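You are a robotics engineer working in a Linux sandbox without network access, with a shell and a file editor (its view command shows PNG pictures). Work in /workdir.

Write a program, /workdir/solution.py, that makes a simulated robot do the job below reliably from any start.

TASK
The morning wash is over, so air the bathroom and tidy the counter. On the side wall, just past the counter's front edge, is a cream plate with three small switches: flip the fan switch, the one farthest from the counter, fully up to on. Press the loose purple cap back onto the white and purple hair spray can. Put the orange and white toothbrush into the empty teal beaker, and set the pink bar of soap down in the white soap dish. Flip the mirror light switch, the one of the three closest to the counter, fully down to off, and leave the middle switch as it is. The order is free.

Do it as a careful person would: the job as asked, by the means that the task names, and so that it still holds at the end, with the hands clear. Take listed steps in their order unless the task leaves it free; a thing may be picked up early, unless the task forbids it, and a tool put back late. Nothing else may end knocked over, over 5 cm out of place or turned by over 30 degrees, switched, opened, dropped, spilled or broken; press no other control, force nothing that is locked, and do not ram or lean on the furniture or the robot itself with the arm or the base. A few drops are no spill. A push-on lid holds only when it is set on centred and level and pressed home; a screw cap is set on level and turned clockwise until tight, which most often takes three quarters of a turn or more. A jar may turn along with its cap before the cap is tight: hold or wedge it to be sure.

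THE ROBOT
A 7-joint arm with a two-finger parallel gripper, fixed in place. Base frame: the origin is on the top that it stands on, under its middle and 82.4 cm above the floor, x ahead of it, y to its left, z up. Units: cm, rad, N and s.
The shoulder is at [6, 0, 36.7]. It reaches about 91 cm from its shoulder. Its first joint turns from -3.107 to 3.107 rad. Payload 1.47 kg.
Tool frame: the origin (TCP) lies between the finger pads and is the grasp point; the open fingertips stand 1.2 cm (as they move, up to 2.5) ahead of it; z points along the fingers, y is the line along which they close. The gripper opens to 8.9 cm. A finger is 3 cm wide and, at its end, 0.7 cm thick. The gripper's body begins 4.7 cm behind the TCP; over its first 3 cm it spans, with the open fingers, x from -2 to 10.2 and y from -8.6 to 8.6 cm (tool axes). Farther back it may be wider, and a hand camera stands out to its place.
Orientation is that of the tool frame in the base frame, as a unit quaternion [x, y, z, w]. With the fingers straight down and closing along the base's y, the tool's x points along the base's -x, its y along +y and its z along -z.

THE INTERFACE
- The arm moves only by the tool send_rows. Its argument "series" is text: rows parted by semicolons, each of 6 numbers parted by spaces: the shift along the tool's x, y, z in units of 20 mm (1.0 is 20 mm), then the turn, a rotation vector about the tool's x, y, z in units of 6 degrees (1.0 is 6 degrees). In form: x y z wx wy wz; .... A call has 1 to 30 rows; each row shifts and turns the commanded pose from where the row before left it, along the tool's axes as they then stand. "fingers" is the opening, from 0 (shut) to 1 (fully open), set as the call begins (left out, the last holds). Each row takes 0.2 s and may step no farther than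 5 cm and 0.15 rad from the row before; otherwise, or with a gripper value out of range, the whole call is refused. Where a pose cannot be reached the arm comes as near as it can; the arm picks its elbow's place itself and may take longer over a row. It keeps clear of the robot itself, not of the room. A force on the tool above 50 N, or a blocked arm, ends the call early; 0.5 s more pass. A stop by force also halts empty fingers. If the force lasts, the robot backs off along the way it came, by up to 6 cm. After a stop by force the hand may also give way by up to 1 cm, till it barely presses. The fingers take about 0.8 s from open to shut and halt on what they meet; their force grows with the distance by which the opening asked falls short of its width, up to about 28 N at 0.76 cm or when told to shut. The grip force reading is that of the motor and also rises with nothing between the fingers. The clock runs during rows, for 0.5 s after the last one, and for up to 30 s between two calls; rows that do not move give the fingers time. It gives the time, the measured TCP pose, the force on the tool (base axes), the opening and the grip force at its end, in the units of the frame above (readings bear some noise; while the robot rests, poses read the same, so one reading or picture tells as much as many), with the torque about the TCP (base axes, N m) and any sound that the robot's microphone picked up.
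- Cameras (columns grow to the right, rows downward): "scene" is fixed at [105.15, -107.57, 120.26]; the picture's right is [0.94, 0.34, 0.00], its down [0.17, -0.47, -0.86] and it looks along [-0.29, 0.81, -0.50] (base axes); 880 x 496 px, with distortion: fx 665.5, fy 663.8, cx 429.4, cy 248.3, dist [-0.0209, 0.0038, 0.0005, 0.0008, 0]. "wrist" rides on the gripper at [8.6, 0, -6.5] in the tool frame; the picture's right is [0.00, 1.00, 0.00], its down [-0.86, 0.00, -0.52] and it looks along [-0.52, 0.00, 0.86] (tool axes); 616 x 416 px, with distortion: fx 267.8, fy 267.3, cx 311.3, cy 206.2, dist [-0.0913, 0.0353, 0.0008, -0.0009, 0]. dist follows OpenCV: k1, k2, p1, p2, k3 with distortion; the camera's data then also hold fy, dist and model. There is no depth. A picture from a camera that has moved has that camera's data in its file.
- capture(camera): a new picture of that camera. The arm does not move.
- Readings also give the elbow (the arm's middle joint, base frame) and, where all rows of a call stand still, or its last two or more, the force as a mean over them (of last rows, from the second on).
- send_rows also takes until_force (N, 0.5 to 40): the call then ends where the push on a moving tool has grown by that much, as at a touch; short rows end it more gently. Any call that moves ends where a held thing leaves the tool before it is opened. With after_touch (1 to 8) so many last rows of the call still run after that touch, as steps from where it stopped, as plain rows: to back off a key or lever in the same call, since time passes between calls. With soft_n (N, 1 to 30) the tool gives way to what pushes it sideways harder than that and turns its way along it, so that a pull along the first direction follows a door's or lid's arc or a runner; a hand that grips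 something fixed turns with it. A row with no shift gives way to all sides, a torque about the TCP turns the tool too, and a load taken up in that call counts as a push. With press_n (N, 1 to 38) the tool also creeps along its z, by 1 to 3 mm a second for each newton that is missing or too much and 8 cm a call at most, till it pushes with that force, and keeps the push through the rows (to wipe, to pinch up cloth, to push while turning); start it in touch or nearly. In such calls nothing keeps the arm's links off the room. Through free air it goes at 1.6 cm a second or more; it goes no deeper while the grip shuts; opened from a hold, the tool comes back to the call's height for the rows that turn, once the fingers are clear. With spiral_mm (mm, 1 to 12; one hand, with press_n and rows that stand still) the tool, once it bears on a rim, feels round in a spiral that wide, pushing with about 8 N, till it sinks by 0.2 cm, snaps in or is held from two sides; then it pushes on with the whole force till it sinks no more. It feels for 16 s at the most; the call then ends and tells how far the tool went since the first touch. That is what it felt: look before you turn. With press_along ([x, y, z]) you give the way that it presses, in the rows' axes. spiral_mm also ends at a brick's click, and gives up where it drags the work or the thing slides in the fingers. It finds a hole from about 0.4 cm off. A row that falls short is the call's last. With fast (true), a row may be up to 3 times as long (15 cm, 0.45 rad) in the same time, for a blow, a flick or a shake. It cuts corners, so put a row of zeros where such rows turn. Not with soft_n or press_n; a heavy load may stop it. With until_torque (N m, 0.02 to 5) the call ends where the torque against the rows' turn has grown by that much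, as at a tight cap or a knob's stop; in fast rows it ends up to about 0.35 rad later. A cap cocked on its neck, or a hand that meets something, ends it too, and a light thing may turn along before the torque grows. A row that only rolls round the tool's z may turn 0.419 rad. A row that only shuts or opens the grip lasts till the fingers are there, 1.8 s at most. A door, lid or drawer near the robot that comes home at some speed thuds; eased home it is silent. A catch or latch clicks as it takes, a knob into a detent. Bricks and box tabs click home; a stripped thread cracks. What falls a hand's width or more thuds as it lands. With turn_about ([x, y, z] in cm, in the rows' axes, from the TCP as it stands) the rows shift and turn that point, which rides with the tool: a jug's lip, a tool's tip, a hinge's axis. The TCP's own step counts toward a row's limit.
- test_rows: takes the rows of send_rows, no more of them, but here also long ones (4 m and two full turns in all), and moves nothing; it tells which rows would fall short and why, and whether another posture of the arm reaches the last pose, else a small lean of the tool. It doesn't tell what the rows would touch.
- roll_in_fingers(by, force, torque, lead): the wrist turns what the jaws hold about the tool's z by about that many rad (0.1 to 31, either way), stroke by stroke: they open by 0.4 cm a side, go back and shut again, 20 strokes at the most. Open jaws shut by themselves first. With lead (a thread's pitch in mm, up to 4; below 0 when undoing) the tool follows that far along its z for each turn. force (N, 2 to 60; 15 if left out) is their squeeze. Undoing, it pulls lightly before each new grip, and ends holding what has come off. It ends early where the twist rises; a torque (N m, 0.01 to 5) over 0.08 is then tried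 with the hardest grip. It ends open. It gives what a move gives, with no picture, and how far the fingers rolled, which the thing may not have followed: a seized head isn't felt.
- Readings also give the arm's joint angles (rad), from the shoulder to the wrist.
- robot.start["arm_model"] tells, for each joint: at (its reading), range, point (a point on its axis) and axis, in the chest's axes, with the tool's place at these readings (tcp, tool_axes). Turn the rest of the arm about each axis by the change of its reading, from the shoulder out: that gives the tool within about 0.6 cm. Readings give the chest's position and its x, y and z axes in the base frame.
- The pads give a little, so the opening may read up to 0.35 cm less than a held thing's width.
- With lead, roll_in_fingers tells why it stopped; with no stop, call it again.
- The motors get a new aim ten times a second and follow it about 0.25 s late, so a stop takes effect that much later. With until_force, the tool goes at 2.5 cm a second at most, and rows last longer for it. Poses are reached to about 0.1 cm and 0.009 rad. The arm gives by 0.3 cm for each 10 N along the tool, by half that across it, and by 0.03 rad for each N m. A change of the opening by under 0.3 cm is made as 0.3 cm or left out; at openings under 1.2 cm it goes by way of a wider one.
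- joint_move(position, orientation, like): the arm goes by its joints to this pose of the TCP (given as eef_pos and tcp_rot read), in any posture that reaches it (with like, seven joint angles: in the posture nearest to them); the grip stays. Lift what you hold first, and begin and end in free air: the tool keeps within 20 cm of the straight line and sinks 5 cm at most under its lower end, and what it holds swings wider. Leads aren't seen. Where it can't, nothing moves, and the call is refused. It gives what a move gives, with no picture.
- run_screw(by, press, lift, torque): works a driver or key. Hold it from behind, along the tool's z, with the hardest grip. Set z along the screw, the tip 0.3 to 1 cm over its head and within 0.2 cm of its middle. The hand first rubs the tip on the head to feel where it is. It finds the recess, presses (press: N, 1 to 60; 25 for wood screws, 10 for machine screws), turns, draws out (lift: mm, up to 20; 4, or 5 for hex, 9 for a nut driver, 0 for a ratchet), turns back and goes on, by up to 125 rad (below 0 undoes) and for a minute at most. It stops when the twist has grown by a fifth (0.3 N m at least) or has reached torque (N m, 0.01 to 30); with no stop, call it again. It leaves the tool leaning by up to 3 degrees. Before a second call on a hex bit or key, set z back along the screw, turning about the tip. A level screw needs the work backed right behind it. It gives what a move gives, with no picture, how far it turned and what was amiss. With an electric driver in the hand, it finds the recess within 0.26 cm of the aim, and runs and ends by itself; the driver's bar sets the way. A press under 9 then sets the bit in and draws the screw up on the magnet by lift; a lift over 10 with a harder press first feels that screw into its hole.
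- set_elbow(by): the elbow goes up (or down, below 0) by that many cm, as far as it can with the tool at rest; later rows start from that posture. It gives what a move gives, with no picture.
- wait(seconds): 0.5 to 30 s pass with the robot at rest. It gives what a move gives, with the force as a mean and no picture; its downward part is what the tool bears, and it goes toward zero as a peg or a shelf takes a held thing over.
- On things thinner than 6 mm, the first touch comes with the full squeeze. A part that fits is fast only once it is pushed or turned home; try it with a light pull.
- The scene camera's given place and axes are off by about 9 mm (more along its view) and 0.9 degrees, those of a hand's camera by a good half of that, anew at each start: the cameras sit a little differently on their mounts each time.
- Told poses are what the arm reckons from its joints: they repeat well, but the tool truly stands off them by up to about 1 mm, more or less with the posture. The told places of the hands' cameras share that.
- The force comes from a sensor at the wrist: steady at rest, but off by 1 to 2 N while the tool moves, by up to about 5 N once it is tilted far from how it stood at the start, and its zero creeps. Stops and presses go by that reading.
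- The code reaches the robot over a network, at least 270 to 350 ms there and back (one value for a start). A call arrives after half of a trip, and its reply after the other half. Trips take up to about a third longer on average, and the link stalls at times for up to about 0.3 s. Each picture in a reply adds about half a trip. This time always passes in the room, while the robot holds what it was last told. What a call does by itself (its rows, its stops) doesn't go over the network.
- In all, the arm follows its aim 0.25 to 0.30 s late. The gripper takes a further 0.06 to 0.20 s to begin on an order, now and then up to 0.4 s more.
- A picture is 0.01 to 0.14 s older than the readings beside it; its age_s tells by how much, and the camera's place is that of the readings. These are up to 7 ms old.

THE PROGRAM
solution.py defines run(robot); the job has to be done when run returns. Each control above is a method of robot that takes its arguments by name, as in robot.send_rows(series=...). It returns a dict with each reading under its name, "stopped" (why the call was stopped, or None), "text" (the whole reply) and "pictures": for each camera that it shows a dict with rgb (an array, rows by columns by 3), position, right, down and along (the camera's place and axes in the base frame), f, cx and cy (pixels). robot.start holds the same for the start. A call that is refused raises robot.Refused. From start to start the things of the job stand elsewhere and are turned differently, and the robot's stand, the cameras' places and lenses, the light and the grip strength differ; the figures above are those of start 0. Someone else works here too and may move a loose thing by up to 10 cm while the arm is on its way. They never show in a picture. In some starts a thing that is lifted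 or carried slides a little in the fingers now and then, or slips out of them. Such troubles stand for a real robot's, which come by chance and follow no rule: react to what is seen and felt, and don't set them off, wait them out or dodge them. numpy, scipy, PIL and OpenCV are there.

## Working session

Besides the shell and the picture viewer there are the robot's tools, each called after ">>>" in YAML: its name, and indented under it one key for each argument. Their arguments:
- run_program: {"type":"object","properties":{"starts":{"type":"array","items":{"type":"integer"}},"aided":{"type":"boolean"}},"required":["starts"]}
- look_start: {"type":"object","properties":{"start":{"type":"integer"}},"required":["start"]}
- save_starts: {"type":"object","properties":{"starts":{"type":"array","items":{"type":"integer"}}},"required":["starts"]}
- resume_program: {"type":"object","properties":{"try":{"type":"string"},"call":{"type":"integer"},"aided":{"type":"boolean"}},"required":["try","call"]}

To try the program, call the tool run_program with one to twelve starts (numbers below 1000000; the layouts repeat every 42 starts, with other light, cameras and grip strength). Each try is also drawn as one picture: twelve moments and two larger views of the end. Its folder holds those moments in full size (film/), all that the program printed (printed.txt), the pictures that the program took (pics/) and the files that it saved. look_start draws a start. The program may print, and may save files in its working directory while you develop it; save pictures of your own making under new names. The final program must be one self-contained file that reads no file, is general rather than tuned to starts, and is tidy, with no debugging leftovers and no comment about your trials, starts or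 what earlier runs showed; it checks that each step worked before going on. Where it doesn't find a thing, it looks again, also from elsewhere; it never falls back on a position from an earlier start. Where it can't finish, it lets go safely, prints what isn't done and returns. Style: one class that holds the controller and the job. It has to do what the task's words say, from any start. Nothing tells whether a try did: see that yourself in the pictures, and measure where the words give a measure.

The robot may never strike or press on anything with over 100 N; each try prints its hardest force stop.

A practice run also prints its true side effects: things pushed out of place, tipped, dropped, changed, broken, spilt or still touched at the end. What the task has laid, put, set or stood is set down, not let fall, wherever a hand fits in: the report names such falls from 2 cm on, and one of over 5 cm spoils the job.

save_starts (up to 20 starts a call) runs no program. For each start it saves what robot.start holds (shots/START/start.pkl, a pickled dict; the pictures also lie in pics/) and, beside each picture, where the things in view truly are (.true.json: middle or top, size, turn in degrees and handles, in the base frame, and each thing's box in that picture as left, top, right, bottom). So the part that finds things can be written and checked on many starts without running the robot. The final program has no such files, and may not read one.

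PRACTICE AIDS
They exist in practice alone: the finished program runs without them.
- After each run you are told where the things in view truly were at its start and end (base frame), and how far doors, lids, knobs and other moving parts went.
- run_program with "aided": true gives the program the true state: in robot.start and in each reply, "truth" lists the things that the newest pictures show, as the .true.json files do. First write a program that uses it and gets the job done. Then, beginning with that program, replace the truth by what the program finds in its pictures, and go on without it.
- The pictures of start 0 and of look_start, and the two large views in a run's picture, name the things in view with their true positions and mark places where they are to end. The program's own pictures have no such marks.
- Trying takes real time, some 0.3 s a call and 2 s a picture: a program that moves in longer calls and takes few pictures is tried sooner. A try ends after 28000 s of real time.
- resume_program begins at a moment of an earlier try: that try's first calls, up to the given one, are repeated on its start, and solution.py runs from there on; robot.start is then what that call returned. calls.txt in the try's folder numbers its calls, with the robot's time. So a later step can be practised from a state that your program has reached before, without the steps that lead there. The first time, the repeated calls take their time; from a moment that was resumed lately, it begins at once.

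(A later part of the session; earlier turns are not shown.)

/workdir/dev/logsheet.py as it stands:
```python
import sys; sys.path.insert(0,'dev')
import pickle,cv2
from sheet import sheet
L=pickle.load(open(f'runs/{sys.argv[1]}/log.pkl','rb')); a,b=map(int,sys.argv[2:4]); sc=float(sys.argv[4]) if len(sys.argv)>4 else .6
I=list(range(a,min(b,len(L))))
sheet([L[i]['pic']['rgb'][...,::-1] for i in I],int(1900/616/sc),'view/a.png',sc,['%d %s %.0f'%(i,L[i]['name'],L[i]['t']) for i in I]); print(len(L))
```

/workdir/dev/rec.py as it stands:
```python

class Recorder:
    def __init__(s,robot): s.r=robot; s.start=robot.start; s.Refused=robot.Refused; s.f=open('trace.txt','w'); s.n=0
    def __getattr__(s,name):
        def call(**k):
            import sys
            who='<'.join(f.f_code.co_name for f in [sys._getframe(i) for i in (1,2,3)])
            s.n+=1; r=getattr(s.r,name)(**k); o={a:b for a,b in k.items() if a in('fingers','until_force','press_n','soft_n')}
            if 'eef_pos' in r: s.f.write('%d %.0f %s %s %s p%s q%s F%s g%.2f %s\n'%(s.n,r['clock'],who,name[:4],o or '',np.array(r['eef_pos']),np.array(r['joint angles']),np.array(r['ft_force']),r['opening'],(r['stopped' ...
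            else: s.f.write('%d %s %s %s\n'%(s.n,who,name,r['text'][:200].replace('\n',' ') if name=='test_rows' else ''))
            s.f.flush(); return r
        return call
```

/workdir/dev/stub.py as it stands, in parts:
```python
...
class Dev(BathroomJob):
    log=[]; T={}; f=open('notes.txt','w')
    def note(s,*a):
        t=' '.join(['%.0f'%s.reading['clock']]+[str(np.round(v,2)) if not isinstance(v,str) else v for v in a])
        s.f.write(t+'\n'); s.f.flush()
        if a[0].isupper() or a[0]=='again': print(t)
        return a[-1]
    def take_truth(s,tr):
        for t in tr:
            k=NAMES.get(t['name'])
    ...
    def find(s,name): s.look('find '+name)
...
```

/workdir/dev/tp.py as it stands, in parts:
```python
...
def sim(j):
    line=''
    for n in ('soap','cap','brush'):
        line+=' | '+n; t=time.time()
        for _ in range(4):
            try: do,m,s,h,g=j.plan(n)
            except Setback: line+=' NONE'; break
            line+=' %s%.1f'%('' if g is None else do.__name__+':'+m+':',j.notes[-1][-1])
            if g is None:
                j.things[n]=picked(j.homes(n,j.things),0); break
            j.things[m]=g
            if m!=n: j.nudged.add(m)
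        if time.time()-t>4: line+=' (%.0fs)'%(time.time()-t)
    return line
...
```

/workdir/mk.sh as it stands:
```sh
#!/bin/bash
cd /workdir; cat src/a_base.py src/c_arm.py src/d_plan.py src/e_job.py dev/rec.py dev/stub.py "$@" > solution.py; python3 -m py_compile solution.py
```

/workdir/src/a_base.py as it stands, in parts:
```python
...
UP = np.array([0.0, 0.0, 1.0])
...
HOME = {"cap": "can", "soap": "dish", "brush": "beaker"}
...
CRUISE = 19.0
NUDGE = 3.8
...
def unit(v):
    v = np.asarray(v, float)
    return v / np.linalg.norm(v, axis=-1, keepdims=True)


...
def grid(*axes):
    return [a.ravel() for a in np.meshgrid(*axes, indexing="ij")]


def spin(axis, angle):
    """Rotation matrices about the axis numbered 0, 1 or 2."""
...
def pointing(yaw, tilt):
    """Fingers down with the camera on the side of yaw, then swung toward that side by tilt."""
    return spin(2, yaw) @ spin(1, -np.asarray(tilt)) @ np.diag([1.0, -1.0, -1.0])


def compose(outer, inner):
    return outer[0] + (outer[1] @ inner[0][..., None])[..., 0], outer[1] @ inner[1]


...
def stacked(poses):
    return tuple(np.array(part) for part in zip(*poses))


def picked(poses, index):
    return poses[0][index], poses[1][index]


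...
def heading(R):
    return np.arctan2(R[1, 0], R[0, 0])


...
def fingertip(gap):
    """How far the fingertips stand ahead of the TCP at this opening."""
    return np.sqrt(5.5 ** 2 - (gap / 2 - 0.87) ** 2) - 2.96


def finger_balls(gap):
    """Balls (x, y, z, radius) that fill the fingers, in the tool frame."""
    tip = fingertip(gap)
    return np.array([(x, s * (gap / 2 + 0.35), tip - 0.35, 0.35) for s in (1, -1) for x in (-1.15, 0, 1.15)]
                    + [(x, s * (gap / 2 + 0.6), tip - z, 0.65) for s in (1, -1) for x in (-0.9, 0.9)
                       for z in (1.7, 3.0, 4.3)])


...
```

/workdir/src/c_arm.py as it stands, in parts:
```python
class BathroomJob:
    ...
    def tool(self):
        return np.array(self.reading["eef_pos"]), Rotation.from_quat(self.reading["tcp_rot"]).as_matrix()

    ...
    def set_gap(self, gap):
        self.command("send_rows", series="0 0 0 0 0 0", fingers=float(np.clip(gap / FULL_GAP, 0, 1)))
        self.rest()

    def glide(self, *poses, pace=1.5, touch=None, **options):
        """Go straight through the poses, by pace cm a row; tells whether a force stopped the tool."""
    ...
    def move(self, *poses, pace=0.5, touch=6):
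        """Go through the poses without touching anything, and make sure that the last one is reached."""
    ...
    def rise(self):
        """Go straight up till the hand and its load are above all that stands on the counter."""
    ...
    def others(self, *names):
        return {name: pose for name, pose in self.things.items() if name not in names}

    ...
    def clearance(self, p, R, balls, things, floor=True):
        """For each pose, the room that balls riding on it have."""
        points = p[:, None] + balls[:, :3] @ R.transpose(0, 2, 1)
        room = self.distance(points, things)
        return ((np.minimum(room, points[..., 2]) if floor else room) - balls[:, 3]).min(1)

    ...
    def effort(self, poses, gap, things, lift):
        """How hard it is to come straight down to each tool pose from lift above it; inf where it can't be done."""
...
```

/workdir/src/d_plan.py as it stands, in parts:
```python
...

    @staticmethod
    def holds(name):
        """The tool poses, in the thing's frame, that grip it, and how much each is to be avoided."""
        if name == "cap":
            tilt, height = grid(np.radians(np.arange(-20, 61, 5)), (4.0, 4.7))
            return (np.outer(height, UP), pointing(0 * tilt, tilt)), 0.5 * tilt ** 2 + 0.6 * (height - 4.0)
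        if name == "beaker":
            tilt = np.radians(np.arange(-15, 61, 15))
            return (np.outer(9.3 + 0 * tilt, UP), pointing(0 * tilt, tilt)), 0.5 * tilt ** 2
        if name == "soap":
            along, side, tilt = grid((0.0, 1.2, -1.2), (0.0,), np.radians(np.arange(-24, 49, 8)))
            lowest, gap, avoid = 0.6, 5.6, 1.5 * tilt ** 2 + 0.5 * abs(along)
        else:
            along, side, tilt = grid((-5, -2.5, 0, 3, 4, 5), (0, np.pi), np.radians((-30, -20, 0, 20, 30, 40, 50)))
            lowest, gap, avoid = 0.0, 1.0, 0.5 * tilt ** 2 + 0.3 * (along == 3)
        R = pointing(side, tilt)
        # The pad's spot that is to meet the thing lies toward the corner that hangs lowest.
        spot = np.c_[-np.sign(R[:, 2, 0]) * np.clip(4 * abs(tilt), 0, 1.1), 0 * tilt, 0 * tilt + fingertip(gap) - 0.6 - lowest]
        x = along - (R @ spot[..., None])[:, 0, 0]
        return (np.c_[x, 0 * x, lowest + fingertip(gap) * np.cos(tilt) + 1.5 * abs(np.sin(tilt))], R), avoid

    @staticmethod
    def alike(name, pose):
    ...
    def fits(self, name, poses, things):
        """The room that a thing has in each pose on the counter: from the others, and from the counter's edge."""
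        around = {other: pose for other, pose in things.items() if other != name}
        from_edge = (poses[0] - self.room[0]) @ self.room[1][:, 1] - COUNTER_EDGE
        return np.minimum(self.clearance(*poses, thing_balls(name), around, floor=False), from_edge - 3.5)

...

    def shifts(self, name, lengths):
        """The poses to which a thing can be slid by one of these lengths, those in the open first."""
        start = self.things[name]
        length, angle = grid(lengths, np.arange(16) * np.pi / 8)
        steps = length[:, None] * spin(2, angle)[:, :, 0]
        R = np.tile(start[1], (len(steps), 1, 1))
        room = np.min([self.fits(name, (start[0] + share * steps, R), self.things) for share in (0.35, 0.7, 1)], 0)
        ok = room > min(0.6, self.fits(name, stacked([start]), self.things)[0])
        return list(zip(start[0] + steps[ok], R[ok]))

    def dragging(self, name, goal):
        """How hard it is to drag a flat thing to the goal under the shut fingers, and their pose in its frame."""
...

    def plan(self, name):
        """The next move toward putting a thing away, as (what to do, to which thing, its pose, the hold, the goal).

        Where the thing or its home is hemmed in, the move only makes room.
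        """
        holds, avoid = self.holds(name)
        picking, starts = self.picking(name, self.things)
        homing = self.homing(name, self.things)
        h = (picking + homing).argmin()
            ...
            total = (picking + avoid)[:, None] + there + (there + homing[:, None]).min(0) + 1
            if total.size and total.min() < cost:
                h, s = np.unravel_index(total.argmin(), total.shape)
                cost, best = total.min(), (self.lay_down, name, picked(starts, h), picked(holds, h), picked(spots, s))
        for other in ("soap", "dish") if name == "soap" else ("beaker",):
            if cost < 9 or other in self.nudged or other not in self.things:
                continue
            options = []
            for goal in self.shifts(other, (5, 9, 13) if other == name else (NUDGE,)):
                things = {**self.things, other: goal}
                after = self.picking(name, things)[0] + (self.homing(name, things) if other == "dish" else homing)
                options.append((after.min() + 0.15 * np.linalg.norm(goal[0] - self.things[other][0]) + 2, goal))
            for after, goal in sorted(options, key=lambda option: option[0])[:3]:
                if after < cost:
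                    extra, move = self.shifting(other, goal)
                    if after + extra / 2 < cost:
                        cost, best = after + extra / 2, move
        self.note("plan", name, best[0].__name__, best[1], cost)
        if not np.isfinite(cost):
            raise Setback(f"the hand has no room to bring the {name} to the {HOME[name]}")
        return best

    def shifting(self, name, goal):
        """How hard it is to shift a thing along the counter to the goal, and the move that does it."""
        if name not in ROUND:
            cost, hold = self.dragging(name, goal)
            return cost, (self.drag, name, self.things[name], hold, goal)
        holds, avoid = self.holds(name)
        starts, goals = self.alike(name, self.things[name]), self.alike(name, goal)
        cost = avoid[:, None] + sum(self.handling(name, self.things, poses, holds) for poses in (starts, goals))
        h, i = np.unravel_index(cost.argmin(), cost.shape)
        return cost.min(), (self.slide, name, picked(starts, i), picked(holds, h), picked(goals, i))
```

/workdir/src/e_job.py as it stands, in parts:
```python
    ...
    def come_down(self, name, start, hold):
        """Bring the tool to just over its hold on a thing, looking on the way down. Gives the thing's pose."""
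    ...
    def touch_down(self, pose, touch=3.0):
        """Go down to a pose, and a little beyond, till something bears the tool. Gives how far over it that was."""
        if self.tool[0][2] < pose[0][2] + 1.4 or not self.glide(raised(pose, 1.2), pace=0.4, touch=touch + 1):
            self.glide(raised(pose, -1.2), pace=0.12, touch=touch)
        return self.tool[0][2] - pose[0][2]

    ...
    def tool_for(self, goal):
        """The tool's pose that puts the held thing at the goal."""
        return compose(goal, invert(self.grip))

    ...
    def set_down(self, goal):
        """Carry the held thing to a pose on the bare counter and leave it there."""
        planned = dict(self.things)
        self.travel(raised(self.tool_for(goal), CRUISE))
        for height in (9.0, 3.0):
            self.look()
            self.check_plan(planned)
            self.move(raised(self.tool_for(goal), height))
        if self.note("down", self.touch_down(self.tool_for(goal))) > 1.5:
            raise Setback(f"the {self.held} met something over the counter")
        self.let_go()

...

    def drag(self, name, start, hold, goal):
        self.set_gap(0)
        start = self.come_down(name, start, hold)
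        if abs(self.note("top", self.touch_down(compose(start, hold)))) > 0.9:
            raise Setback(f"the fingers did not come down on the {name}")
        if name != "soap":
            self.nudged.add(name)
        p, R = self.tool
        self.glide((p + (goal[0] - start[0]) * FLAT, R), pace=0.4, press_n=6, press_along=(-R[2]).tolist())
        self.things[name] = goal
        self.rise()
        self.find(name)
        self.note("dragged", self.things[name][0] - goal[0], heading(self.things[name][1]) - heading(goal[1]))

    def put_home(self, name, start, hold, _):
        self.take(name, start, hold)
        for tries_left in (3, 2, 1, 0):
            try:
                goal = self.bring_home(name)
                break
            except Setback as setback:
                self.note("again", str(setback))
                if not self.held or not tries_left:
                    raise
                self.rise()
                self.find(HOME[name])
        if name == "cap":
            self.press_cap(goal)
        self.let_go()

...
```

View /workdir/view/a.png

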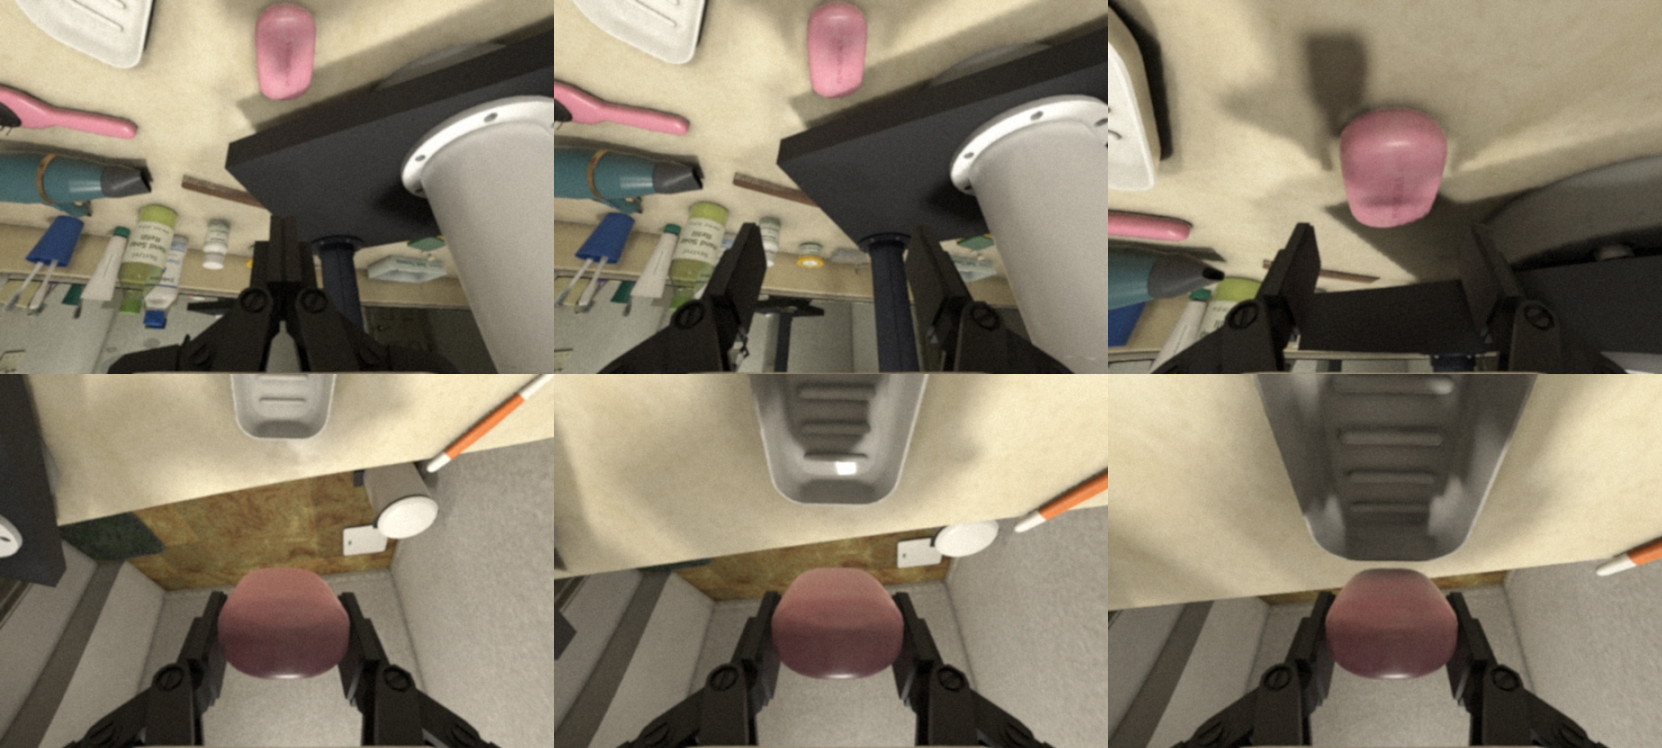

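```bash
cd /workdir
python3 - <<'E'
s=open('src/d_plan.py').read()
a=s.index('        if name == "soap":\n            along, side'); b=s.index('    @staticmethod\n    def alike')
s=s[:a]+'''        if name == "soap":
            along, side, tilt = grid((0.0,), (0.0,), np.radians(np.arange(-30, 49, 6)))
            lowest, gap, inset, avoid = 0.3, 5.5, 0.95, 1.5 * tilt ** 2
        else:
            along, side, tilt = grid((-5, -2.5, 0, 3, 4, 5), (0, np.pi), np.radians((-30, -20, 0, 20, 30, 40, 50)))
            lowest, gap, inset, avoid = 0.0, 1.0, 0.5, 0.5 * tilt ** 2 + 0.3 * (along == 3)
        R = pointing(side, tilt)
        # The spot of the pads that is to meet the thing lies toward the corner that hangs lowest.
        spot = np.outer(np.clip(4 * tilt, -1, 1), [inset - 1.5, 0, 0]) + (fingertip(gap) - inset) * UP
        x = along - (R @ spot[..., None])[:, 0, 0]
        return (np.c_[x, 0 * x, lowest + fingertip(gap) * np.cos(tilt) + 1.5 * abs(np.sin(tilt))], R), avoid

'''+s[b:]
a=s.index('    def shifts('); b=s.index('    def plan(')
s=s[:a]+'''    def shifts(self, name):
        """The poses to which a thing can be shifted along the counter."""
        start = self.things[name]
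        length, angle = grid((5, 8, 12) if name in HOME else (NUDGE,), np.arange(0, 2 * np.pi, np.pi / (2 if name == "dish" else 8)))
        steps = length[:, None] * spin(2, heading(start[1]) + angle)[:, :, 0]
        R = np.tile(start[1], (len(steps), 1, 1))
        room = np.min([self.fits(name, (start[0] + share * steps, R), self.things) for share in (0.35, 0.7, 1)], 0)
        ok = room > min(0.6, self.fits(name, stacked([start]), self.things)[0])
        return list(zip(start[0] + steps[ok], R[ok]))

    def pushing(self, name, goal):
        """How hard it is to push a flat thing to the goal with the shut fingers, and their pose behind it."""
        start = self.things[name]
        way = unit((goal[0] - start[0]) @ start[1])
        behind, yaw, tilt = grid(np.arange(4.5, 11), np.arange(12) * np.pi / 6, (0, 0.35, 0.7, -0.35, -0.7))
        R = pointing(np.arctan2(way[1], way[0]) + yaw, tilt)
        p = -behind[:, None] * way - R[:, :, 2] * (fingertip(0) - 0.8)
        p[:, 2] = 0.4 + fingertip(0) * np.cos(tilt) + 1.5 * abs(np.sin(tilt))
        cost = 0.1 * behind + 0.5 * tilt ** 2 + abs(np.sin(2 * yaw)) + 0.5 * np.cos(yaw) ** 2
        cost += self.effort(compose(start, (p, R)), 0, self.things, CRUISE)
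        cost += self.effort(compose(goal, (p + 2 * way, R)), 0, self.others(name), CRUISE)
        return cost.min() / 2, picked((p, R), cost.argmin())

'''+s[b:]
s=s.replace("self.shifts(other, (5, 9, 13) if other == name else (NUDGE,))","self.shifts(other)")
s=s.replace("cost, hold = self.dragging(name, goal)\n            return cost, (self.drag,","cost, hold = self.pushing(name, goal)\n            return cost, (self.push,")
s=s.replace("key=lambda option: option[0])[:3]:","key=lambda option: option[0])[:12]:")
s=s.replace("if after + extra / 2 < cost:\n                        cost, best = after + extra / 2, move","if after + extra < cost:\n                        cost, best = after + extra, move")
s=s.replace("return cost.min(), (self.slide,","return cost.min() / 2, (self.slide,")
open('src/d_plan.py','w').write(s)
s=open('src/e_job.py').read()
a=s.index('    def drag('); b=s.index('    def put_home(')
s=s[:a]+'''    def push(self, name, start, hold, goal):
        self.set_gap(0)
        self.move(compose(self.come_down(name, start, hold), hold))
        if name not in HOME:
            self.nudged.add(name)
        (p, R), shift = self.tool, goal[0] - start[0]
        slack = self.clearance(*stacked([self.tool]), finger_balls(0), {name: self.things[name]}, floor=False)[0]
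        self.glide((p + shift + slack * unit(shift), R), pace=0.4, touch=6)
        self.glide((self.tool[0] - unit(shift), R), pace=0.4, touch=6)
        self.things[name] = goal
        self.rise()
        self.find(name)
        self.note("pushed", self.things[name][0] - goal[0], heading(self.things[name][1]) - heading(goal[1]))

'''+s[b:]
s=s.replace("self.touch_down(self.tool_for(goal))) > 1.5:","self.touch_down(self.tool_for(goal))) > 2.5:")
open('src/e_job.py','w').write(s)
s=open('dev/tp.py').read()
s=s.replace("            j.things[m]=g\n","            if do.__name__=='push': line+=str(np.round((g[0]-s[0])@j.room[1][:,:2]))\n            j.things[m]=g\n")
open('dev/tp.py','w').write(s)
E
(python3 dev/tp.py 3 4 9 10 11 14 17 7 > /tmp/a.txt 2>&1 & python3 dev/tp.py 22 26 32 35 40 41 6 > /tmp/b.txt 2>&1; wait); cat /tmp/a.txt /tmp/b.txt
```

```text
 3 | soap 4.0 | cap 0.9 | brush 1.2
 4 | soap 2.9 | cap 0.3 | brush 0.5
 9 | soap 2.9 | cap 0.2 | brush lay_down:brush:1.5 0.3
10 | soap push:soap:7.9[12.  3.] 1.4 | cap 0.9 | brush 0.3
11 | soap push:soap:6.2[ -3. -12.] 1.3 | cap 0.2 | brush 1.2
14 | soap 5.4 | cap 2.0 | brush 1.4
17 | soap 5.9 | cap 1.5 | brush 0.5
 7 | soap 0.6 | cap 0.1 | brush lay_down:brush:1.4 0.4
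22 | soap push:dish:7.4[-1.  4.] 4.3 | cap 0.1 | brush 0.6
26 | soap push:soap:5.4[-5. -0.] 1.4 | cap 0.0 | brush 0.7
32 | soap 6.0 | cap 2.3 | brush 0.4
35 | soap 2.2 | cap 0.0 | brush 1.0
40 | soap push:soap:5.6[ 2. -5.] 0.5 | cap lay_down:cap:4.9 0.2 | brush 0.5
41 | soap push:soap:3.9[-1. -5.] 0.6 | cap 0.5 | brush 1.3
 6 | soap 1.0 | cap 0.3 | brush lay_down:brush:3.7 0.5
```

```bash
cd /workdir && python3 - <<'E'
s=open('dev/stub.py').read()
s=s.replace("if a[0].isupper() or a[0]=='again': print(t)","if a[0] in('SETBACK','again') and len(s.said)<4: s.said.append(t); print(t)").replace("log=[]; T={}","log=[]; said=[]; T={}")
open('dev/stub.py','w').write(s)
E
./mk.sh
```

```text
(no output)
```

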